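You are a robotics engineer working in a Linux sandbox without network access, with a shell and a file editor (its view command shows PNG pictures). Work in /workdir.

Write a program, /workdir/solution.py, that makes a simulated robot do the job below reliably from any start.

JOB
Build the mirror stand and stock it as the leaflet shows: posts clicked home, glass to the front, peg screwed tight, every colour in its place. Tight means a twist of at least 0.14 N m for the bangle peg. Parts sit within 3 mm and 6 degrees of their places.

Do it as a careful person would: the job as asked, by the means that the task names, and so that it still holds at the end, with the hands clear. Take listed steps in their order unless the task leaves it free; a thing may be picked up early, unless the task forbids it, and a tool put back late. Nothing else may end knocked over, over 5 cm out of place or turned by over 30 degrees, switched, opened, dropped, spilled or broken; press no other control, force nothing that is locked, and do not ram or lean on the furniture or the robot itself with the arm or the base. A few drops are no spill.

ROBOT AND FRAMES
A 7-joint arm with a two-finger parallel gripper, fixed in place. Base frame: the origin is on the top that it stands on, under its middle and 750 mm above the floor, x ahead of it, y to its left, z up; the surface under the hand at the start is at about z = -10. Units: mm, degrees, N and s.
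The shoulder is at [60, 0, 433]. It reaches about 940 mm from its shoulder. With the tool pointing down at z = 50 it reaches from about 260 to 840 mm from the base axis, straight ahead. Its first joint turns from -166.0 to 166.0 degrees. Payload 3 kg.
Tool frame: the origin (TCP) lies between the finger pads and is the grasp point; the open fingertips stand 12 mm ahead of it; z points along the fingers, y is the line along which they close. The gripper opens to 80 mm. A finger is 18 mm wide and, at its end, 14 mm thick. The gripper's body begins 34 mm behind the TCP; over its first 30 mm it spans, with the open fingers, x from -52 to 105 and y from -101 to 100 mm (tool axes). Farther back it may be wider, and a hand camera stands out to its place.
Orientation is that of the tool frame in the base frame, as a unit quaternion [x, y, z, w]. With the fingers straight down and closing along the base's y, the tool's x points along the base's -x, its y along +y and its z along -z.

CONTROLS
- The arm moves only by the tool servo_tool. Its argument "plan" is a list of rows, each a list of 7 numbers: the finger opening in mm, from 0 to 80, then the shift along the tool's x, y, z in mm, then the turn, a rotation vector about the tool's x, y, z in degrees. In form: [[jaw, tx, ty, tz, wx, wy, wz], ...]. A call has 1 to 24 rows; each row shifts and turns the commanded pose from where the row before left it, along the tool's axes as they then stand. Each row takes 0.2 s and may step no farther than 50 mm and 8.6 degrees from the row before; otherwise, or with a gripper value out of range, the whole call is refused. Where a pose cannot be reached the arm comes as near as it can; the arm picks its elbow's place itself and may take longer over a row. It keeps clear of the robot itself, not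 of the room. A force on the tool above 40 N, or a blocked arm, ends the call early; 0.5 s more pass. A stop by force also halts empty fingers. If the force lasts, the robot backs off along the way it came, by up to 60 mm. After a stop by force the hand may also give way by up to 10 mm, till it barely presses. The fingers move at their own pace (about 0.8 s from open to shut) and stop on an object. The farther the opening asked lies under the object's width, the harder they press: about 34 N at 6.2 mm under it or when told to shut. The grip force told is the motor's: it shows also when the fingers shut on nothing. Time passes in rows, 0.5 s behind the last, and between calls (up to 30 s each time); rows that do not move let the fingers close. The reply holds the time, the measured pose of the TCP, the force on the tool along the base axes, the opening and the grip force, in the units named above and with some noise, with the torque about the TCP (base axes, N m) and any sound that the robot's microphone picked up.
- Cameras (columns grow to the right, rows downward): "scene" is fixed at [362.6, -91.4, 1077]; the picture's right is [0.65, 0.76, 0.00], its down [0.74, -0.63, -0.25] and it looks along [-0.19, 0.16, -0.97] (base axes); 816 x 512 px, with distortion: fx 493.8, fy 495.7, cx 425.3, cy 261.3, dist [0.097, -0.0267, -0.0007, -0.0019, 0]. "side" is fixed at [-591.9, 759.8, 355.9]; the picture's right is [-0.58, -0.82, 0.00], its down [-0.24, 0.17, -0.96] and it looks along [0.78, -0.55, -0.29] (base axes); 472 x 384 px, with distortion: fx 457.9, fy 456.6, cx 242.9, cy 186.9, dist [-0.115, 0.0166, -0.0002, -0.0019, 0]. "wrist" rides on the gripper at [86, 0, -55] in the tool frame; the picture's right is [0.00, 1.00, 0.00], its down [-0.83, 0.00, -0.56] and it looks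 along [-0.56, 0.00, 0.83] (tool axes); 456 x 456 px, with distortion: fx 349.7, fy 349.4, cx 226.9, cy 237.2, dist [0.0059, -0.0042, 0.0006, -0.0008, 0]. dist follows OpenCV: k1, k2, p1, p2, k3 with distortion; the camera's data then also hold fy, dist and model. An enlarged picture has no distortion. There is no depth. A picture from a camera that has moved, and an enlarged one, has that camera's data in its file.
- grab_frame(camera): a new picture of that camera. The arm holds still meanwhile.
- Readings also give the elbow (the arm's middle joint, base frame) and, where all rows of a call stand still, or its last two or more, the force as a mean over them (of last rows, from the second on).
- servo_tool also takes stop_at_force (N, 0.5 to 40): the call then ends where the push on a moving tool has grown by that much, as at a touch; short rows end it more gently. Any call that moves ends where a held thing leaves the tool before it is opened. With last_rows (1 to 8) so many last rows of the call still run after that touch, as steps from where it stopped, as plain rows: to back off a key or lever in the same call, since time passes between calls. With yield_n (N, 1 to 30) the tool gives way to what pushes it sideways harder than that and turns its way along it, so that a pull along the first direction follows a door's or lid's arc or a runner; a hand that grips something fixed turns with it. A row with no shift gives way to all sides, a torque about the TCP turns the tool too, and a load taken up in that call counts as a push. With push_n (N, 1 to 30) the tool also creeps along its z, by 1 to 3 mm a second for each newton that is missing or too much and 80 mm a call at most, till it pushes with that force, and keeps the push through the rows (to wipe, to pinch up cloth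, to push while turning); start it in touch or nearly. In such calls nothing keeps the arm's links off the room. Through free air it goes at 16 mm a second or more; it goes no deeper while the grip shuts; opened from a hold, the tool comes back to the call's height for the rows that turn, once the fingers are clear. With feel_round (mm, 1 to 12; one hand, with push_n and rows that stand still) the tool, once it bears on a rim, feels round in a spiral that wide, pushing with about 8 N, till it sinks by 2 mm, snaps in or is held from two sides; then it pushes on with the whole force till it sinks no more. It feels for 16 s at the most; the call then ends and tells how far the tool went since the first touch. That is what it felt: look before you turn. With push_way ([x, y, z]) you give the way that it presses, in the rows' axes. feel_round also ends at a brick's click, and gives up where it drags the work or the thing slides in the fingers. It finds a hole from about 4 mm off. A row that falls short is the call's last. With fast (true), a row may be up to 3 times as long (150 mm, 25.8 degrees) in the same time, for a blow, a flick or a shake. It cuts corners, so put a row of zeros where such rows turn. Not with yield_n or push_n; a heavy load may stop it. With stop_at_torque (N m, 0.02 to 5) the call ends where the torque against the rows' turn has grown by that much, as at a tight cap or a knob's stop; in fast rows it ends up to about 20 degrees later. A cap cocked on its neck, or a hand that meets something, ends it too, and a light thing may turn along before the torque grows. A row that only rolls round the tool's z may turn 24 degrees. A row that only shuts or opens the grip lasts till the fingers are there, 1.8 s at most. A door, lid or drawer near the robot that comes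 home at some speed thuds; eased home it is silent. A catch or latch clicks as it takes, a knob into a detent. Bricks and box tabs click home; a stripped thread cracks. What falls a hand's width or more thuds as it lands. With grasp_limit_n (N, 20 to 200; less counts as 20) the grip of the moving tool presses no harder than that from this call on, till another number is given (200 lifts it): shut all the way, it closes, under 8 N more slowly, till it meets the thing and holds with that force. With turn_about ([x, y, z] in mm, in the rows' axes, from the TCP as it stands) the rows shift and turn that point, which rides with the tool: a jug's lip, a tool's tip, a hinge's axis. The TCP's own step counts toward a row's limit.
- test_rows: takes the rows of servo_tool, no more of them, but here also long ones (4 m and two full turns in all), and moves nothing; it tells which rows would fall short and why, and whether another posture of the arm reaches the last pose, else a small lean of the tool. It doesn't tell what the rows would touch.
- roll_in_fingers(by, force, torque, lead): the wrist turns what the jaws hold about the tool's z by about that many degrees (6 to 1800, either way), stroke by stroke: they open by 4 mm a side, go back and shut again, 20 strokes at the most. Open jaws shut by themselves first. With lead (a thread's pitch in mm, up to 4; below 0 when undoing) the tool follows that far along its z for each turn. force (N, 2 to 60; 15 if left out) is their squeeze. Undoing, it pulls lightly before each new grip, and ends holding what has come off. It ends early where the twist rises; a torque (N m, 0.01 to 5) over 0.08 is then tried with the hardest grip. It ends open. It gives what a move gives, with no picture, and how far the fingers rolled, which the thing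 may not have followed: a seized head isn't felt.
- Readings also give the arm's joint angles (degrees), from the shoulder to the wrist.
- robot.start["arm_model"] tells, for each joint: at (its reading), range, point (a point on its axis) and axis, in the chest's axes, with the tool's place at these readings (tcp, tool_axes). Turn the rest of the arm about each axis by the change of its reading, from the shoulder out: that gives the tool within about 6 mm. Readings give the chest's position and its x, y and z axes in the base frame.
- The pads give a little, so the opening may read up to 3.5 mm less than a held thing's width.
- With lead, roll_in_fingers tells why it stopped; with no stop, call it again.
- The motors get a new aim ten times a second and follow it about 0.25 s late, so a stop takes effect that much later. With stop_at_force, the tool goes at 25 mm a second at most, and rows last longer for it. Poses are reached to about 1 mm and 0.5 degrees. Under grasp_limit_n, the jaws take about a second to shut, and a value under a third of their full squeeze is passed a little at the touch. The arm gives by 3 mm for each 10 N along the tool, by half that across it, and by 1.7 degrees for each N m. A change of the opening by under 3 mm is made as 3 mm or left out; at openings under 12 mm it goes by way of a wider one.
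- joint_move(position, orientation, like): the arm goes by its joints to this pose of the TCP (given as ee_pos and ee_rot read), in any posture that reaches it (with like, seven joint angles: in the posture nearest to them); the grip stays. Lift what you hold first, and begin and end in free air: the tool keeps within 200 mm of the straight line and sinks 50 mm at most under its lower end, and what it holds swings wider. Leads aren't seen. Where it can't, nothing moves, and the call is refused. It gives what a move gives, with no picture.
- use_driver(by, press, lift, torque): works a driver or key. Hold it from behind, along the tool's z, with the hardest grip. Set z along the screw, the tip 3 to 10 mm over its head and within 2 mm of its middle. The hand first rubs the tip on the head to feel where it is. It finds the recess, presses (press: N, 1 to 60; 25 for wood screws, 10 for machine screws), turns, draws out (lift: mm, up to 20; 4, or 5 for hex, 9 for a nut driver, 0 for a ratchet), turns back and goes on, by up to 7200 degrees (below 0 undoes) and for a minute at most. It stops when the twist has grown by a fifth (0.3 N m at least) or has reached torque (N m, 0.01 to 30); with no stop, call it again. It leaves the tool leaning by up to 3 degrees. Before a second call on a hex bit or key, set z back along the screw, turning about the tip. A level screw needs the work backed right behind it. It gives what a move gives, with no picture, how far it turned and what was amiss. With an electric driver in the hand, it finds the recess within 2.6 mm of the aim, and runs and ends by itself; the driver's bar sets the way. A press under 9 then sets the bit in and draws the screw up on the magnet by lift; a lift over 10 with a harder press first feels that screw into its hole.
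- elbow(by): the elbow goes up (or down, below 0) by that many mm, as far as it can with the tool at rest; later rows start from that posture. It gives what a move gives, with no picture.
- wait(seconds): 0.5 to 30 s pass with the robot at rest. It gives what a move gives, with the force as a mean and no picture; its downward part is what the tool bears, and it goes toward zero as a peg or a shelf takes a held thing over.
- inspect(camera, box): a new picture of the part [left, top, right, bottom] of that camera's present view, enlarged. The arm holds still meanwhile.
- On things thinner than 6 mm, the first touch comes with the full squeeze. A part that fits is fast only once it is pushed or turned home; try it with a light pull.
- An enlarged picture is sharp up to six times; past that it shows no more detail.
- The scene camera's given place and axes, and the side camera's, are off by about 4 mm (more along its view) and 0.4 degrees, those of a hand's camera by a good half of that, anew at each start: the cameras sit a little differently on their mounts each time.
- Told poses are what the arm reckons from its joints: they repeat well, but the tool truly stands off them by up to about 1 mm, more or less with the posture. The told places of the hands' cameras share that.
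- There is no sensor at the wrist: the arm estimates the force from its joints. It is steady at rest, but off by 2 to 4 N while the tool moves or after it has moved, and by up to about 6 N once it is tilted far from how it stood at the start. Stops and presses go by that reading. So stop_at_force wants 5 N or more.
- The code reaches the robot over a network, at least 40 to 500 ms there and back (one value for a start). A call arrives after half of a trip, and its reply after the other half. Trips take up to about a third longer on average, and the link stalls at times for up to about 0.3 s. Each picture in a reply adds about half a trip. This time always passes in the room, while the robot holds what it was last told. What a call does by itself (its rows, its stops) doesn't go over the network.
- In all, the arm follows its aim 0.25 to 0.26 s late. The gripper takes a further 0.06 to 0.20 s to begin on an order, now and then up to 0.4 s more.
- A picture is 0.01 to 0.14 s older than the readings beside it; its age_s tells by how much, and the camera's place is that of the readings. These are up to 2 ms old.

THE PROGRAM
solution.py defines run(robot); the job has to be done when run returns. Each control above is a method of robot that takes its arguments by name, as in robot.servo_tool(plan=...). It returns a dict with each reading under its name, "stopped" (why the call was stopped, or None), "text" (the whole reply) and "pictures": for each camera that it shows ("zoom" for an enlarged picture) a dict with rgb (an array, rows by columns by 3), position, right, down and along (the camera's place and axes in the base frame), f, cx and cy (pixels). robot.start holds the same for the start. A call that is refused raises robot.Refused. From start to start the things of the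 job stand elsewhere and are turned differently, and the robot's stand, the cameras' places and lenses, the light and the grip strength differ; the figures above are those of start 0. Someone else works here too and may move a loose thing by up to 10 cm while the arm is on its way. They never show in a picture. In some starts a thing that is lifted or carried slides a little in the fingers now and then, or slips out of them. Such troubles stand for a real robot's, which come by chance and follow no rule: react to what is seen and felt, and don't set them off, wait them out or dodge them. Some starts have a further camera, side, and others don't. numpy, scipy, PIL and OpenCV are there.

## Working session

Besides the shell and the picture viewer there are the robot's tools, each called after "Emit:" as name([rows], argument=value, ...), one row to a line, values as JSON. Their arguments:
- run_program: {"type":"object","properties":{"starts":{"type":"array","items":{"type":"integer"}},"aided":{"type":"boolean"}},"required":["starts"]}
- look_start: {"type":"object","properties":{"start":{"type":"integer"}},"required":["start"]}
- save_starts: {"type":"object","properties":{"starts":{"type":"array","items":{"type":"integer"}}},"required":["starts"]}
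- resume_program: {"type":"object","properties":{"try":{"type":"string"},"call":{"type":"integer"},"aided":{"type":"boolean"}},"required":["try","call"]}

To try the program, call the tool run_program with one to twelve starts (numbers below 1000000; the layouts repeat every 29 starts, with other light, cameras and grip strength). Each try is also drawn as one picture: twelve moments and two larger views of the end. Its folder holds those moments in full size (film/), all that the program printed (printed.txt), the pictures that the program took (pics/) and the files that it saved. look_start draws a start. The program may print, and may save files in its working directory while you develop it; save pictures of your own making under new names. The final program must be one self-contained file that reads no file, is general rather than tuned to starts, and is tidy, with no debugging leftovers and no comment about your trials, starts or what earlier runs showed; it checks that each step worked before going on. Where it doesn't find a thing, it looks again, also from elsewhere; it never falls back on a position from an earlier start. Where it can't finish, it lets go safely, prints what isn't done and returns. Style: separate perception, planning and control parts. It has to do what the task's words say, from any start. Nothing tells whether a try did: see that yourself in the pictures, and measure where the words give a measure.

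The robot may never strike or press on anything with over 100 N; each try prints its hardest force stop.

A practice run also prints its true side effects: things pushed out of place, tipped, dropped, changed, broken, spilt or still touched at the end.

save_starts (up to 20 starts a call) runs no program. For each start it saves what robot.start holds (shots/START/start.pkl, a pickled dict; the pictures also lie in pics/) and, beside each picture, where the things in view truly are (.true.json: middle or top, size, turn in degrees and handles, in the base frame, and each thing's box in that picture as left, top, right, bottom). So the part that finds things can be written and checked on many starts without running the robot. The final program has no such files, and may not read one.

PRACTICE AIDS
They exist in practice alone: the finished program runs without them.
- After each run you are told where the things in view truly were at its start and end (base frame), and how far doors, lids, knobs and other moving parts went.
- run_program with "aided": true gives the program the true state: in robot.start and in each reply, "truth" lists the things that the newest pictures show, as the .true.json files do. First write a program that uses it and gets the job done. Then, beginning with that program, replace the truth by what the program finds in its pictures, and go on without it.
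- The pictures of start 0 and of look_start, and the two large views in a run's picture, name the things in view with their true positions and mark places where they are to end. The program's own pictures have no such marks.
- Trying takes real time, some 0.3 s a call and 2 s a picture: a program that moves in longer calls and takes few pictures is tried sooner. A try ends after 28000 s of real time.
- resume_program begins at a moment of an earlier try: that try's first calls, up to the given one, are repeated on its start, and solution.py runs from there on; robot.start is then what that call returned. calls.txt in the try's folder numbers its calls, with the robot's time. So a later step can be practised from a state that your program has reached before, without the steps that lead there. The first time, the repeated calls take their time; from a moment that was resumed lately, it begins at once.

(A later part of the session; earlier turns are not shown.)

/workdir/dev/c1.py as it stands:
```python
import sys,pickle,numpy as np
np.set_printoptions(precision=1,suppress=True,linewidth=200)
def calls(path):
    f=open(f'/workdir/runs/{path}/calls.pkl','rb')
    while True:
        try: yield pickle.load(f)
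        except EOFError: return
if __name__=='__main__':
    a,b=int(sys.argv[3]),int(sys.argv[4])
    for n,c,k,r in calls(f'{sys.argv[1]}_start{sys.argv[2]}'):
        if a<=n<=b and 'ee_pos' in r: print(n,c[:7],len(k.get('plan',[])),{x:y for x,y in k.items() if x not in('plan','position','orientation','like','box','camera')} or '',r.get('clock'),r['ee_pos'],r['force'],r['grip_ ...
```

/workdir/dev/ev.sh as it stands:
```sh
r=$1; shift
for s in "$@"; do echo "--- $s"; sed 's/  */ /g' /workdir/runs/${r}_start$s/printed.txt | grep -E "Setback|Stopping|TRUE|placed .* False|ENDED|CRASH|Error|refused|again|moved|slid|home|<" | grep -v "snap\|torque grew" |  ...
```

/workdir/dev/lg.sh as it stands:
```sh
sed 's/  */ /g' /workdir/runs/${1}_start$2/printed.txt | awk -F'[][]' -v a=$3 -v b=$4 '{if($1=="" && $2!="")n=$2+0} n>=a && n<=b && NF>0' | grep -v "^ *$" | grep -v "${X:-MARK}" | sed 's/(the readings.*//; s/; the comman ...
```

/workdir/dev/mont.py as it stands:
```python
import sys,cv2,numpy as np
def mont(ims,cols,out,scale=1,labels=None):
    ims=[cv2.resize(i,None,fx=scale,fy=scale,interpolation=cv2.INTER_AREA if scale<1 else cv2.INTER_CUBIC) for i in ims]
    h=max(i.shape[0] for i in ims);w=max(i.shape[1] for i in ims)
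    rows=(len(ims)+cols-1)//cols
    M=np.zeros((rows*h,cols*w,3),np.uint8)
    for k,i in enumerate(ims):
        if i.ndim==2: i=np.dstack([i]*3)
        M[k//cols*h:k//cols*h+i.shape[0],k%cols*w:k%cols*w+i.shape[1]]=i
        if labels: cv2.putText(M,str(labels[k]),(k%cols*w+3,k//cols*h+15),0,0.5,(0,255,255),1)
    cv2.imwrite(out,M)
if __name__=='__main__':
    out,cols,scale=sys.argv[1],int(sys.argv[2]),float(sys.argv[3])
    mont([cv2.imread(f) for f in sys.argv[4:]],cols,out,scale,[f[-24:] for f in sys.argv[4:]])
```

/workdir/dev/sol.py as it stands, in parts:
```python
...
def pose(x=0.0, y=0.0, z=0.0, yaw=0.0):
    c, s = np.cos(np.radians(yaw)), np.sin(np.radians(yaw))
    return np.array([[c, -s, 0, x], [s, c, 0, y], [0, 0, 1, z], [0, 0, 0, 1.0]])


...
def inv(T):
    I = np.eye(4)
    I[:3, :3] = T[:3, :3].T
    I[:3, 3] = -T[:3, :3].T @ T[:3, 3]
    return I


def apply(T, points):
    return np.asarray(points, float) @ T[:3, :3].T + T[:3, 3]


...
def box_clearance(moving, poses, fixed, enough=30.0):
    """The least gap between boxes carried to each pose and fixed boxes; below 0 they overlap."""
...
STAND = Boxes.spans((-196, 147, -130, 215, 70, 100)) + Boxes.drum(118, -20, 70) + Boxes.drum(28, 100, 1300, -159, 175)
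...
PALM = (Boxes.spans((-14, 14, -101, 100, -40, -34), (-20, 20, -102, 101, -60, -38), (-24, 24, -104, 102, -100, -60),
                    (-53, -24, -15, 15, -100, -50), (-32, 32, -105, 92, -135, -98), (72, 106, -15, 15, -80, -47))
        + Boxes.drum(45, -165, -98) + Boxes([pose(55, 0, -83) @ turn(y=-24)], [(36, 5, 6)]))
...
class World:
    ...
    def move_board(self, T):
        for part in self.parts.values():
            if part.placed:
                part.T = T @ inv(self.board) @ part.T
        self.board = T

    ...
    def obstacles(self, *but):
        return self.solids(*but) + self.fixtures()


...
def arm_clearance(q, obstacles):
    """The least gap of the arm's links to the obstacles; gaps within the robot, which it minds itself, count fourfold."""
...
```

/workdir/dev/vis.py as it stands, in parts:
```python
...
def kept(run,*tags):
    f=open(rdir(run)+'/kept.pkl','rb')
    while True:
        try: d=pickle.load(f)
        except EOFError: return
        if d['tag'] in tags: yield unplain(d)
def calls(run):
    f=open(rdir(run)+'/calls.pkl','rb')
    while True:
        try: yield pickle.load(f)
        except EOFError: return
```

```bash
cd /workdir/dev; W=130 bash ev.sh 030 0 36 12 | grep -v "TRUE MOVE" | head -70
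```

```text
--- 0
[57] < servo_tool {} stopped in row 12: the force on the tool passed its limit at 137 N 
[57] slid [11.61 9.31 1.46] [28.81 23.21 0. ] [0.5 0. 0.6]
[71] board again 0.84 [-11.55 -9.25 0. ] 0.01
[182] < servo_tool {} stopped in row 4: the held thing left the tool
Setback: the arm was stopped on its way
[202] TRUE SLIDE bangle peg [-0.83 0.13 24.5 ]
[203] TRUE SLIDE bangle peg [ 0.38 -0.96 6.7 ]
[203] < joint_move {} the held thing left the tool
Setback: the arm was stopped on its way
Setback: there is no way to move the lipstick rack
ENDED 
--- 36
[55] < servo_tool {} stopped in row 9: the force on the tool passed its limit at 77 N 
[55] slid [1.8 4.87 1.45] [26.65 25.67 0. ] [-1.7 -1.7 0.8]
[68] board again 0.85 [-1.74 -4.97 0. ] -0.01
[180] == slide [ 5.98 416.27 -2.28] [ 5.21 29.54 0. ]
[186] slid [ 5.88 29.78 0.35] [ 5.21 29.54 0. ] [-3.2 -4.4 14.2]
[198] tray moved 0.81 13.46 0.37
[208] == slide [-57.82 215.76 -3.64] [-42.29 15.39 0. ]
[214] slid [-40.94 14.93 -0.12] [-42.29 15.39 0. ] [ 2. -1.8 10.6]
[230] < test_rows {'would fall short': "row 10, 11, 12, 13, 14, 15, 16, 17, 18, 19, 20, 21, 22, 23, 24 (row 10: the arm would meet
[236] refused [ 61.92 -75.09 15.43 106.87 18.61 123.06 16.95] [ 64. -65.6 8. 98.4 7. 123.9 14.2]
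[237] < servo_tool {'out of reach, approached as far as the arm can': "row 1 (row 1: the arm would meet the robot's body; short by
[265] == slide [-40.55 208.56 -3.66] [-15. 25.98 0. ]
[271] slid [-15.65 24.52 -1.35] [-15. 25.98 0. ] [-0.7 -2.9 3.3]
[299] == slide [-55.14 219.77 -3.57] [-28.19 -10.26 0. ]
[305] < servo_tool {} stopped in row 10: the arm was blocked (hand on something outside)
[305] slid [-9.13 -3.33 1.36] [-28.19 -10.26 0. ] [-0.9 -0.6 1.8]
[322] == slide [-63.89 220.42 -3.61] [-30. 0. 0.]
[329] < servo_tool {} stopped in row 13: the arm was blocked (hand on something outside)
[329] slid [-17.75 0.21 1.11] [-30. 0. 0.] [-1.2 -0.8 1.4]
[342] tray moved 0.83 5.06 0.99
[342] == slide [-78.14 222. -3.66] [-22.98 19.28 0. ]
[349] slid [-24.19 17.7 -4.41] [-22.98 19.28 0. ] [-0.6 -2.5 0. ]
[361] tray moved 0.76 4.01 0.82
[393] < joint_move {'heard': 'thud'} the held thing left the tool
Setback: the arm was stopped on its way
[485] TRUE SLIDE bangle peg [ 2.77 0.42 -0.52]
Setback: the fingers did not get hold of the lipstick rack
[594] TRUE SLIDE lipstick rack [-0.05 0.24 2.95]
[661] < servo_tool {'out of reach, approached as far as the arm can': 'row 6 (row 6: joint 4 at its end (1 is at the shoulder); sh
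[708] < servo_tool {'out of reach, approached as far as the arm can': "row 3 (row 3: the arm would meet the robot's body; short by
[722] < servo_tool {'heard': 'thud'} stopped in row 3: the held thing left the tool
Setback: the arm was stopped on its way
[724] < servo_tool {} stopped in row 1: the held thing left the tool
Setback: the arm was stopped on its way
[849] TRUE SLIDE white blusher brush [49.85 1.75 10.51]
[849] < servo_tool {} stopped in row 1: the held thing left the tool
Setback: the arm was stopped on its way
ENDED 
--- 12
[59] < servo_tool {} stopped in row 6: the force on the tool passed its limit at 40 N 
[59] slid [ 0.14 -0.06 1.16] [ 28.38 -23.75 0. ] [0.6 0. 0.2]
[71] board again 0.89 [-0.16 -0.16 -0. ] -0.02
Setback: the bangle peg has shifted
Setback: the fingers did not get hold of the lipstick rack
Setback: there is no way to move the brush holder
ENDED 
```

```bash
cd /workdir/dev; cat ov.py | head -30; python3 - <<'EOF'
from vis import *
W=[d for d in kept('30.13','mark') if d['n']==487][0]['world']
B=[d for d in kept('30.13','seat') if d['n']==508][0]['T']
C={n:(c,k,r) for n,c,k,r in calls('30.13')}
for d in kept('30.13','held'):
    if d['n'] in (509,549):
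        for t in d['truth']:
            if t['name'] in('black powder brush','brush holder','top rail'): print(d['n'],t['name'],apply(inv(B),t['centre']).round(1),t['tilt'])
W.move_board(B);W.parts['black powder brush'].T=None
for n in (512,513):
    r=C[n][2];T=pose(*r['ee_pos']);T[:3,:3]=Rotation.from_quat(r['ee_rot']).as_matrix()
    print((inv(B)@T).round(2),box_clearance(PALM,[T],W.obstacles()+STAND),arm_clearance(np.array(r['joint angles']),W.obstacles()),r['stopped'],r['torque'],r['joint angles'])
EOF
python3 ov.py 30.13 508 509 549
```

```text
import sys
from vis import *
S=float(__import__('os').environ.get('S',.9));ns=list(map(int,sys.argv[2:]));ims=[];lab=[]
for d in kept(sys.argv[1],'check','held','seat'):
    if d['n'] in ns:
        sh=d['shape'] if d['tag']=='seat' else KINDS[d['name']].shape
        v=d['view'];F=v.tool if d['tag']=='held' else np.eye(4)
        v.rgb=255*(v.rgb/255)**.8
        im=draw(v,[(sh,F@d['T'])],S);i0=draw(v,[(sh,F@d['T0'])],S)
        m=(i0[...,1].astype(int)-i0[...,0]>120)&(i0[...,2]<90);im[m]=(0,0,255)
        ims.append(im);lab.append(f"{d['tag']} {d['n']}")
mont(ims,min(4,len(ims)),'/tmp/a.png',1,lab)
509 top rail [  0.   53.4 132.1] 0
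509 brush holder [-135.4  -22.5   11.1] 0
509 black powder brush [-140.     4.4  115.1] 11
549 top rail [  0.   53.4 132.1] 0
549 brush holder [-135.4  -22.5   11.1] 0
549 black powder brush [-140.     4.4  115.1] 12
[[   0.87    0.5     0.   -134.73]
 [   0.5    -0.87   -0.     -2.95]
 [   0.      0.01   -1.    151.24]
 [   0.      0.      0.      1.  ]] [30.] [60.] None [-0.12, 0.14, 0.05] [32.1, 22.6, -65.5, 157.6, -121.1, -23.6, -26.9]
[[   0.87    0.5     0.01 -134.63]
 [   0.5    -0.87   -0.     -2.85]
 [   0.      0.01   -1.    145.94]
 [   0.      0.      0.      1.  ]] [30.] [60.] stopped in row 8: the force on the tool changed by as much as was asked; the commanded pose now lies on the row's line, as far along as the tool got [-0.09, 0.1, 0.14] [29.5, 22.5, -63.1, 157.9, -119.4, -22.6, -29.1]
```

View /tmp/a.png

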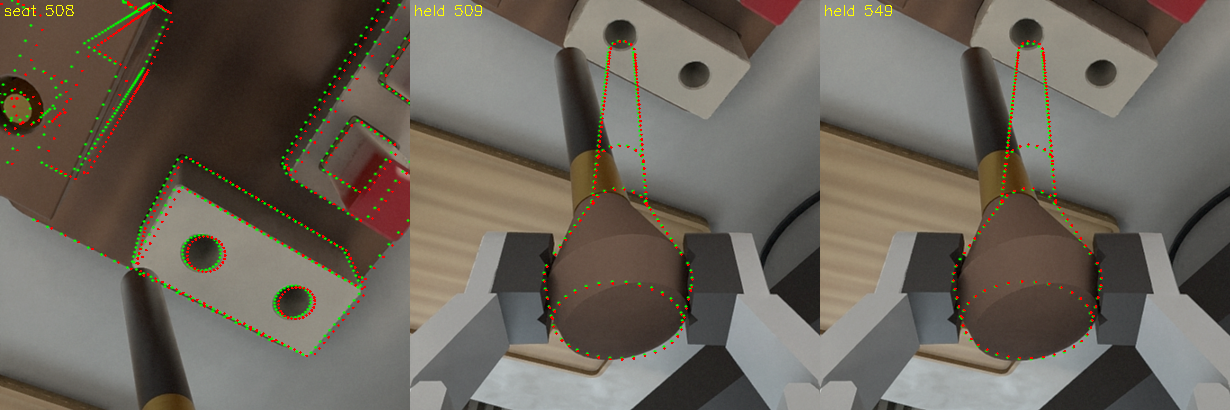

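```bash
cd /workdir/dev; grep -n "^def \|^class \|    def " parts/30_view.py parts/32_layout.py | cut -d: -f3- | cut -c1-130 | tr '\n' ';'; echo; sed -n '/^def fit_closely/,$p' parts/30_view.py; cat parts/34_finder.py
```

```text
def log_colour(rgb):;class View:;    def __init__(self, picture, joints=None, cast=None):;    def eye(self):;    def blurred(self, sigma):;    def in_frame(self, frame):;    def pixels(self, in_camera):;    def project(self, points):;    def inside(self, uv, margin=2.0):;    def sees(self, points, blinds=Boxes()):;    def edge_map(self, radius):;    def colour(self):;    def white(self):;    def without_shading(self):;    def likeness(self, name):;    def on_level(self, uv, z):;def sample(image, uv):;class Trace:;    def __init__(self, view, shape, in_camera, reach, blinds):;    def _find_edges(self, tangent, reach):;    def moved(self, in_camera):;    def match(self, moved, tolerance):;class Fit:;    def __init__(self, scene, spread, reach=4.0, blinds=Boxes(), finest=0.4):;    def _moved(self, scene, x):;    def _settle(self, scene, spread, tolerance):;def refine(views, shape, T, spread, reach=3.0, blinds=Boxes(), finest=0.4, about=None):;    def scene(x):;def disc_grid(radius, step):;def colour_scores(views, shape, own, T, shifts=np.zeros((1, 3)), blinds=Boxes(), spots=None):;def edge_scores(views, shape, T, shifts, step, blinds=Boxes(), most=90):;def sweep(views, shape, poses, radius, step, blinds=Boxes(), most=90):;def spun(T, angles, about=(0, 0, 0)):;def level_reach(shape, T):;def best_fit(views, shape, guesses, spread, reach, blinds=Boxes(), finest=0.4):;class Calibration:;    def __init__(self, x=np.zeros(13)):;    def correction(self, joints):;    def place(self, view):;def calibrate(board_views, finger_views, rough):;    def misses(x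):;def fit_in_hand(view, kind, held):;def fit_closely(view, part, blinds, seat=None):;def fit_board(views, world, blinds, about, radius=15.0, angle=3.0):;class TableMap:;    def __init__(self):;    def add(self, view):;    def _rectangle(self, likeness, half, yaws, near=None):;    def layout(self):;
def fit_closely(view, part, blinds, seat=None):
    """A part's pose in a close view, or None if it does not show.

    A part that stands free may be off sideways, and one in a seat may sit too high.
    """
    shape = part.kind.shape
    if seat is None:
        yaws = np.arange(-5, 6) * 70 / max(level_reach(shape, part.T), 28)
        guesses = [T for _, T in sweep([view], shape, spun(part.T, yaws, shape.heart), 6, 1.2, blinds)[:4]]
        spread = (1.5, 1.5, 0.3, 0.2, 0.2, 2)
    else:
        guesses = [raised(part.T, dz) for dz in np.arange(3, min(seat.entry, 30) + 1, 3)]
        spread = (0.4, 0.4, 1.5, 1, 1, 1.5)
    fits = [refine([view], shape, T, spread, 3.0, blinds, 0.35, part.T[:3, 3]) for T in [part.T] + guesses]
    T, fit = max(fits, key=lambda item: item[1].score - apart(item[0], part.T)[0] / 100)
    colour = colour_scores([view], shape, part.colour, T, blinds=blinds)[0]
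    log('check', part.name, fit.score, colour, fit.share, T[:3, 3] - part.T[:3, 3], rotvec(T @ inv(part.T)))
    keep('check', view=view, name=part.name, T=T, T0=part.T, blinds=blinds)
    return T if fit.score > 0.52 - 0.16 * ramp(colour, 0.1, 0.5) else None


def fit_board(views, world, blinds, about, radius=15.0, angle=3.0):
    """The board's pose and how well it shows there; it is light and may have slid on the table."""
    shape = world.assembly()
    best, fit = refine(views, shape, world.board, (0.8, 0.8, 0, 0, 0, 0.2), 2.5, blinds, about=about)
    score, step = fit.score, 2 + radius / 30
    guesses = sweep(views, shape, spun(world.board, np.arange(-angle, angle + 0.1, step / 2.5)), radius, step, blinds, 200)
    for _, guess in guesses[:3]:
        slid_to, fit = refine(views, shape, guess, (3, 3, 0, 0, 0, 1), 1.5 * step, blinds, about=about)
        if fit.score > score + 0.06:
            best, score = slid_to, fit.score - 0.05
    return best, score


SURE, LIKELY = 0.55, 0.42  # scores of a sighting
LEVEL, TILTED = (3, 3, 0.3, 0.1, 0.1, 6), (3, 3, 3, 3, 3, 6)  # how far a first guess may be off


class Finder:
    """Looks for one shape in some views, by its colours and its edges."""

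    STEP = 4.0

    def __init__(self, views, shape, own=None, blinds=Boxes(), seat=None):
        self.views, self.shape, self.own, self.blinds, self.seat = views, shape, own, blinds, seat

    @classmethod
    def of(cls, part, views, world):
        return cls(views, part.kind.shape, part.colour, world.solids(part).grown(-0.5), world.seat(part).T)

    def views_of(self, T, most=4):
        """The views that show a pose best."""
        points = apply(T, self.shape.edges.points[::5] * 0.9 + 0.1 * self.shape.heart)
        shares = np.array([view.sees(points + 2 * UP, self.blinds).mean() for view in self.views])
        worth = shares * [min(view.f / norm(points.mean(0) - view.eye), 1.5) for view in self.views]
        return [self.views[k] for k in np.argsort(-worth)[:most] if shares[k] > 0.3 and worth[k] > 0.5 * worth.max()]

    def settle(self, views, T, spread):
        """The score and the pose of the nearest fit."""
        T, fit = refine(views, self.shape, T, spread, 1.5 * self.STEP, self.blinds, 0.8)
        colour = colour_scores(views, self.shape, self.own, T, blinds=self.blinds)[0]
        seated = self.seat is not None and apart(T, self.seat)[0] < 6 and T[2, 2] > 0.9
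        free = seated or box_clearance(self.shape.boxes, T, self.blinds)[0] > -4
        return free * fit.score * ramp(colour, 0.05, 0.45), T

    def near(self, T, shifts, yaws, spread, tries=2):
        """The best sighting among the shifts and turns of a pose."""
        views, guesses = self.views_of(T), []
        for S in spun(T, yaws, self.shape.heart) if views else ():
            scores = (edge_scores(views, self.shape, S, shifts, self.STEP, most=60)
                      * colour_scores(views, self.shape, self.own, S, shifts, spots=self.shape.spots[:30]) ** 0.5)
            guesses.append((scores.max(), shifted(S, shifts[scores.argmax()])))
        guesses = sorted(guesses, key=lambda guess: -guess[0])[:tries]
        sightings = [self.settle(self.views_of(S) or views, S, spread) for score, S in guesses if score > 0.15]
        return max(sightings, key=lambda sighting: sighting[0], default=(0.0, None))

    def patches(self, T, radius, floor):
        """Patches round a pose where the colour of the shape's heart shows, plainest first: a pose and shifts each."""
        shape, n = self.shape, int(radius / self.STEP)
        cells = np.stack([*np.mgrid[-n:n + 1, -n:n + 1], np.zeros((2 * n + 1,) * 2)], 2)
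        shifts = self.STEP * cells.reshape(-1, 3)
        shifts[:, 2] = floor(apply(T, shape.heart) + shifts)
        if len(shape.spots):
            colour = shape.colours_at(shape.heart[None], self.own)[0]
            spots = shape.spots[np.argsort(abs(norm(shape.spots - shape.heart) - 11))[:8]]
            points = apply(T, spots) + shifts[:, None]
            pixels = ((view, view.project(points)) for view in self.views)
            shown = np.sort([(sample(view.likeness(colour), uv) * view.inside(uv)).mean(1) for view, uv in pixels], 0)
        else:
            shown = np.sort([edge_scores([view], shape, T, shifts, self.STEP, most=30) for view in self.views], 0)
        shown = shown[-3:].mean(0)
        hopeful = np.flatnonzero(shown > 0.1)
        shown[hopeful] *= self.blinds.distance(apply(T, shape.heart) + shifts[hopeful]) > 0
        for _ in range(5):
            peak = shown.argmax()
            if shown[peak] < 0.15:
                return
            away = norm((shifts - shifts[peak])[:, :2])
            reach = np.clip(norm(shape.edges.points - shape.heart).max(), 30, 110)
            labels = ndimage.label(((shown > 0.45 * shown[peak]) & (away < reach)).reshape(cells.shape[:2]))[0]
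            patch = ndimage.binary_dilation(labels == labels.flat[peak], iterations=2).ravel()
            yield shifted(T, shifts[peak]), shifts[patch] - shifts[peak]
            shown[patch] = 0


def yaw_steps(shape, T, span):
    """Turns about the upright that are fine enough to search for a shape."""
    count = np.radians(span) * max(level_reach(shape, T), 35) / (1.5 * Finder.STEP)
    return np.linspace(0, span, 1 + int(count), endpoint=False)


def sightings(views, world, part, centre, radius):
    """Scores and poses at which a part may be: in its stands, then at rest within a radius of a point."""
    kind = part.kind
    finder = Finder.of(part, views, world)
    for home in world.homes(part):
        yield finder.near(home, disc_grid(4, 2), (0,), (1.5, 1.5, 0.3, 0.8, 0.8, 1.5))
    starts = [shifted(A, (centre - apply(A, kind.shape.heart)) * (1, 1, 0)) for A in kind.attitudes]
    for patches in itertools.zip_longest(*(finder.patches(T, radius, world.floor) for T in starts)):
        found = []
        for T, shifts in filter(None, patches):
            upright = T[2, 2] > 0.9
            span = (0 if kind.round else kind.turns.step) if upright else 360
            score, T = finder.near(T, shifts, yaw_steps(kind.shape, T, span), LEVEL if upright else TILTED)
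            if score and upright and box_clearance(kind.shape.boxes, T, world.fixtures())[0] < -2.5:
                score, T = finder.settle(finder.views_of(T) or views, raised(T, 4), TILTED)
            found.append((score and score * part.credit(T), T))
            if found[-1][0] > SURE and kind is not PEG:
                break
        yield max(found, key=lambda sighting: sighting[0])


def locate(views, world, part, centre, radius):
    """The first sure sighting of a part, or else the best."""
    best = (0.0, None)
    for sighting in sightings(views, world, part, centre, radius):
        best = max(best, sighting, key=lambda item: item[0])
        if best[0] > SURE and part.kind is not MIRROR:
            break
    return best


def relocate(views, world, part, least=LIKELY):
    """A part's pose as the views show it near where it was: None if it is gone, the old one if they do not show the place."""
    finder = Finder.of(part, views, world)
    views = finder.views_of(part.T)
    if len(views) < 2:
        return part.T
    score, T = finder.settle(views, part.T, LEVEL)
    log('relocate', part.name, score, *apart(T, part.T))
    return T if score > least else None


def locate_leaflet(views, world):
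    finder = Finder(views, LEAFLET)
    found = [finder.near(T, shifts, np.arange(-15, 16, 3.0), (4, 4, 0, 0, 0, 3))
             for T, shifts in finder.patches(world.board @ LEAFLET_PLACE, 220, lambda points: 0.0)
             if apply(inv(world.board), T[:3, 3])[1] > BOARD_HALF[1]]
    return max(found, key=lambda sighting: sighting[0], default=(0.0, None))


def locate_tray(views, shape, rough, radius=66):
    finder = Finder([view.without_shading() for view in views], shape)
    return finder.near(rough, disc_grid(radius, Finder.STEP), np.arange(-12, 12.1, 1.2), (4, 4, 0, 0, 0, 2), 3)
```

```bash
cd /workdir/dev; sed -n '/^def fit_in_hand/,/^def fit_closely/p' parts/30_view.py; sed -n '/^def refine/,/^def disc_grid/p' parts/30_view.py; sed -n '/^def edge_scores/,/^def spun/p' parts/30_view.py; cd ..; cat runs/02[5-7]_start*/printed.txt runs/030*/printed.txt | sed 's/  */ /g' | grep -E "^\[[0-9]+\] (held|==)" | awk '$2=="=="{n=$3" "$4} $2=="held"{a[n]=a[n]" "$3} END{for(k in a)print k":"a[k]}'
```

```text
def fit_in_hand(view, kind, held):
    """A held part's pose in the tool's frame and how well it shows there; it may have slid between the pads."""
    pads = turn(x=-90)  # the frame in which the pads are level
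    views = [view.in_frame(view.tool @ pads)]
    T = inv(pads) @ held
    best, fit = refine(views, kind.shape, T, (0.7, 0.5, 0.3, 0.4, 0.4, 0.7), 3.0, about=(0, 0, 0))
    score, evidence = fit.score, fit.evidence
    guesses = sweep(views, kind.shape, [pose(yaw=a) @ T for a in np.arange(-24, 25, 1.5)], 15, 1.5)
    for _, guess in guesses[:3]:
        slid_to, fit = refine(views, kind.shape, guess, (2, 2, 0.3, 0.4, 0.4, 2), 3.0, about=(0, 0, 0))
        doubt = 0.04 + sum(apart(slid_to @ inv(T), pose())) / 200
        if fit.score - doubt > score and fit.evidence > evidence:
            best, score = slid_to, fit.score - doubt
    return pads @ best, score


def fit_closely(view, part, blinds, seat=None):
def refine(views, shape, T, spread, reach=3.0, blinds=Boxes(), finest=0.4, about=None):
    """The pose near T at which a shape fits the views, and that fit.

    spread gives the expected error along the base axes and about them, at a point or the shape's middle.
    """
    middle = pose(*(apply(T, shape.edges.points.mean(0)) if about is None else about))
    local, cameras = inv(middle) @ T, [inv(view.T) @ middle for view in views]

    def scene(x):
        moved = twist(x) @ local
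        return [(view, shape, camera @ moved) for view, camera in zip(views, cameras)]

    fit = Fit(scene, np.maximum(spread, 1e-3), reach, blinds, finest)
    return middle @ twist(fit.x) @ local, fit


def disc_grid(radius, step):
def edge_scores(views, shape, T, shifts, step, blinds=Boxes(), most=90):
    """For each shift of a pose, how well a shape's edges show to within half a step."""
    total, weight = np.zeros(len(shifts)), np.zeros(len(shifts))
    for view in views:
        rows = shape.visible(apply(inv(T), view.eye))
        rows = rows[np.linspace(0, len(rows) - 1, min(most, len(rows))).astype(int)]
        points = apply(T, rows[:, :3])
        shown = ~(blinds + view.blinds).hide(points, view.eye)
        if not shown.any():
            continue
        scale = view.f / norm(points.mean(0) - view.eye)
        along = view.project(points + rows[:, 3:6] @ T[:3, :3].T) - view.project(points)
        direction = np.rint(np.arctan2(along[:, 1], along[:, 0]) * 8 / np.pi + 4).astype(int) % 8
        length = norm(along) / max(norm(along).sum(), 1e-6)
        uv = view.pixels(apply(inv(view.T), points) + (shifts @ view.T[:3, :3])[:, None])
        counts = view.inside(uv) * shown * length
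        u, v = np.moveaxis(np.clip(uv + 0.5, 0, view.size - 1).astype(int), 2, 0)
        total += (view.edge_map(min(0.5 * step * scale, 20))[direction, v, u] * counts).sum(1) / 255
        weight += counts.sum(1)
    return total / (weight + 0.15)


def sweep(views, shape, poses, radius, step, blinds=Boxes(), most=90):
    """Slides a shape level about each pose; gives the best edge score and place for each, best first."""
    shifts = disc_grid(radius, step)
    scores = [edge_scores(views, shape, T, shifts, step, blinds, most) for T in poses]
    return sorted(((s.max(), shifted(T, shifts[s.argmax()])) for s, T in zip(scores, poses)), key=lambda item: -item[0])


def spun(T, angles, about=(0, 0, 0)):
mirror 0.5: 0.82
teal nail: 0.81 0.76 0.8 0.78 0.8 0.78
yellow nail: 0.75 0.69 0.66 0.62 0.84 0.62 0.73 0.62 0.66 0.86 0.73 0.73 0.78
second post: 0.81 0.83 0.81 0.79 0.85 0.83 0.81 0.84 0.8 0.79 0.8 0.83 0.85
top rail: 0.81 0.8 0.81 0.88 0.84 0.77 0.84 0.8 0.78 0.81 0.75 0.79
purple lipstick: 0.8 0.8 0.82 0.77 0.83 0.77 0.84
pink lipstick: 0.79 0.77 0.79 0.82 0.77 0.78 0.81
red lipstick: 0.85 0.8 0.85 0.74 0.76 0.8 0.8 0.85
mirror 0.11: 0.84
mirror 0.12: 0.75
bangle 0.53: 0.66 0.66
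brush holder: 0.79 0.85 0.83 0.86 0.83 0.84 0.82 0.83 0.47 0.84 0.85 0.41 0.75 0.74 0.86 0.83 0.83 0.84
bangle 0.27: 0.75
bangle peg: 0.92 0.94 0.94 0.73 0.87 0.93 0.95 0.81 0.77 0.76 0.82 0.73 0.9 0.9 0.66 0.9 0.92 0.76 0.94 0.89
bangle 0.28: 0.72
lipstick rack: 0.81 0.83 0.82 0.83 0.85 0.87 0.8 0.82 0.82 0.76
first post: 0.75 0.78 0.76 0.79 0.83 0.8 0.82 0.76 0.77 0.79 0.82 0.78 0.82
bangle 0.29: 0.74
orange lipstick: 0.81 0.76 0.84 0.84 0.81 0.78 0.83
bangle 0.57: 0.74
mirror 0.16: 0.82
mirror 0.08: 0.82 0.87 0.82 0.85 0.82 0.84
white blusher: 0.71 0.75 0.76 0.8 0.71 0.73 0.56 0.67 0.78 0.72 0.68
black powder: 0.82 0.86 0.87 0.87 0.38 0.35
mirror 0.09: 0.85 0.88 0.85
```

```bash
cd /workdir/dev; W=150 bash lg.sh 030 36 712 727 | head -30; python3 c1.py 030 36 718 726; echo; W=150 bash lg.sh 030 36 835 856 | head -30; python3 c1.py 030 36 844 852;  python3 c1.py 030 0 179 184;  python3 c1.py 030 0 199 204
```

```text
[714] check yellow nail polish 0.78 0.78 0.85 [ 0.35 -0.09 0.11] [-0. -0.03 7.33]
[717] at grasp False [0.13 0.57 0.47] [-0.11 0.19 -0.21]
[718] grip 13.6 14 40.3 [-0.94 -0.27 -0.54]
[722] < servo_tool {'heard': 'thud'} stopped in row 3: the held thing left the tool
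[722] offset [-0.09 -0.01 -0.12] [-0.01 0.04 -0.06]
Setback: the arm was stopped on its way
The yellow nail polish has slipped out of the hand.
[724] < servo_tool {} stopped in row 1: the held thing left the tool
[724] offset [-0.3 -0.4 0.63] [-0.11 0.11 -0.08]
Setback: the arm was stopped on its way
718 servo_t 3  1330.8 [511.0, -23.5, 55.4] [-0.9, -0.2, -0.5] 13.6   
719 servo_t 2  1331.8 [511.2, -23.6, 73.5] [-1.5, 0.8, -1.1] 13.9   
720 servo_t 1  1333.2 [511.3, -23.6, 80.3] [-1.3, 0.4, -1.7] 13.9   
721 joint_m 0  1334.1 [511.1, -23.5, 98.9] [-1.3, 0.1, 0.0] 13.9   
722 servo_t 3  1335.8 [511.0, -23.5, 198.4] [-1.2, -0.1, -0.3] 0.0  stopped in row 3: the held thing left the tool; the commanded pose is  thud
724 servo_t 20  1336.8 [508.3, -26.4, 198.6] [-1.2, 0.8, 0.0] 0.0  stopped in row 1: the held thing left the tool; the commanded pose is  
726 servo_t 19  1341.5 [625.4, -64.8, 313.1] [-1.6, -0.6, -0.1] 0.0   

[837] board 0.79 [-0.13 0.01 -0. ] 0.03
[838] check bangle 0.68 0.7 0.68 [-0.46 0.1 0.11] [-0.04 -0.03 7.01]
[838] placed bangle True 0.49 0.05
[838] == white blusher brush 0.94 1.08 lean 45.0 [ 1.5 1.5 82.12] h 0.0 [ -0.54 49.82 -0.52 99.14 7.3 75.37 -175.99] [ 78.96 29.16 6.19 144.9 -33.7 51
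[842] check white blusher brush 0.76 0.82 0.74 [-0.81 0.42 0.44] [ 0.05 -0.03 -12.38]
[845] at grasp False [-0.15 -0.62 -0.07] [ 0.06 -0.02 -0.17]
[846] grip 14.6 13 40.8 [-2.03 -0.38 0.51]
[849] TRUE SLIDE white blusher brush [49.85 1.75 10.51]
[849] < servo_tool {} stopped in row 1: the held thing left the tool
[849] offset [ 0.2 0.53 -0.78] [-0.02 0.14 -0.02]
Setback: the arm was stopped on its way
The white blusher brush has slipped out of the hand.
ENDED 
open: ['black powder brush', 'white blusher brush'] 1700 s
844 servo_t 9 {'stop_at_force': 9} 1507.5 [554.1, 11.0, 91.2] [-2.5, -1.5, -0.3] 31.3   
845 servo_t 6 {'stop_at_force': 9} 1509.4 [541.8, 13.9, 78.8] [-2.0, -0.3, 0.6] 31.3   
846 servo_t 3  1510.8 [541.5, 13.8, 78.7] [-2.0, -0.4, 0.5] 14.6   
847 servo_t 5  1512.4 [541.5, 13.7, 128.6] [-3.8, 1.1, -0.6] 14.6   
849 servo_t 24  1513.3 [541.8, 14.0, 135.0] [-3.0, 0.6, -0.9] 0.0  stopped in row 1: the held thing left the tool; the commanded pose is  
179 servo_t 3  370.4 [11.8, 378.4, 28.6] [-0.6, -1.2, -0.1] 39.4   
180 servo_t 2  371.8 [12.1, 378.4, 46.7] [0.4, -1.5, -2.0] 39.4   
182 servo_t 24  374.7 [17.0, 380.3, 155.2] [-0.2, -0.2, -0.2] 0.0  stopped in row 4: the held thing left the tool; the commanded pose is  
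184 servo_t 5  377.3 [-26.1, 381.9, 333.2] [-0.1, -0.9, -1.5] 0.0   
199 servo_t 6 {'stop_at_force': 9} 406.4 [5.8, 387.6, 28.5] [-0.5, -0.8, 0.1] 56.6   
200 servo_t 3  408.8 [6.2, 388.0, 28.7] [0.0, -0.6, 0.0] 40.0   
201 servo_t 2  410.2 [6.5, 388.0, 46.9] [0.0, -0.3, -1.6] 40.0   
202 servo_t 1  412.1 [6.4, 387.0, 53.4] [0.0, -1.5, -2.3] 40.0   
203 joint_m 0  413.7 [5.8, 390.2, 60.1] [-1.5, -0.7, 1.1] 0.0  the held thing left the tool; the commanded pose is now the measured o 
```

```bash
cd /workdir/dev; W=150 bash lg.sh 030 0 172 232 | grep -E "grip|TRUE|==|spot|check|Set" ; cd ..; cat runs/02[5-7]_start*/printed.txt runs/030*/printed.txt | sed 's/  */ /g' | grep -E "^\[[0-9]+\] grip .* 39 " | cut -d' ' -f3,5 | tr '\n' ';'
```

```text
[175] check bangle peg 0.93 0.02 1.0 [2.6 0.76 0. ] [ 0.01 -0.01 -0.03]
[179] grip 39.4 39 34.1 [-0.58 -1.25 -0.24]
Setback: the arm was stopped on its way
[192] spot bangle peg 0.92 [ 6.71 388.4 21.89 0. 0. 1. ]
[192] == bangle peg 0.07 1.88 lean 0.0 [ 0. 0. 33.] h 0.0 [ 97.8 39.03 0.01 147.11 0. -6.14 -67.27] [ 65.47 37.99 -21.43 153.74 126.28 16.2 -148.02]
[196] check bangle peg 0.89 0.45 1.0 [ 0.15 -0.09 -0.06] [-0.05 0.02 -0.05]
[200] grip 40.0 39 33.8 [-0.24 -0.67 0.05]
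[202] TRUE SLIDE bangle peg [-0.83 0.13 24.5 ]
[203] TRUE SLIDE bangle peg [ 0.38 -0.96 6.7 ]
Setback: the arm was stopped on its way
[213] spot bangle peg 0.85 [ 6.25 390.66 21.91 0. -0. 1. ]
[213] == bangle peg 0.07 1.88 lean 0.0 [ 0. 0. 33.] h 0.0 [ 97.83 39.08 0. 146.75 0. -5.83 -52.29] [ 65.47 37.99 -21.43 153.74 126.28 16.2 -148.02]
[217] check bangle peg 0.89 0.52 1.0 [ 0.13 0. -0.1 ] [-0.02 0.04 -0.36]
[221] grip 40.0 39 34.2 [-0.61 -2.21 1.09]
39.5 31.0;40.0 40.2;39.5 22.4;38.5 33.8;39.3 33.7;39.8 34.3;39.9 35.3;38.5 31.3;38.9 31.3;39.2 30.8;39.2 31.0;39.4 34.1;40.0 33.8;40.0 34.2;39.1 43.5;39.1 43.4;39.6 42.0;39.2 28.8;39.9 29.8;39.7 41.0;
```

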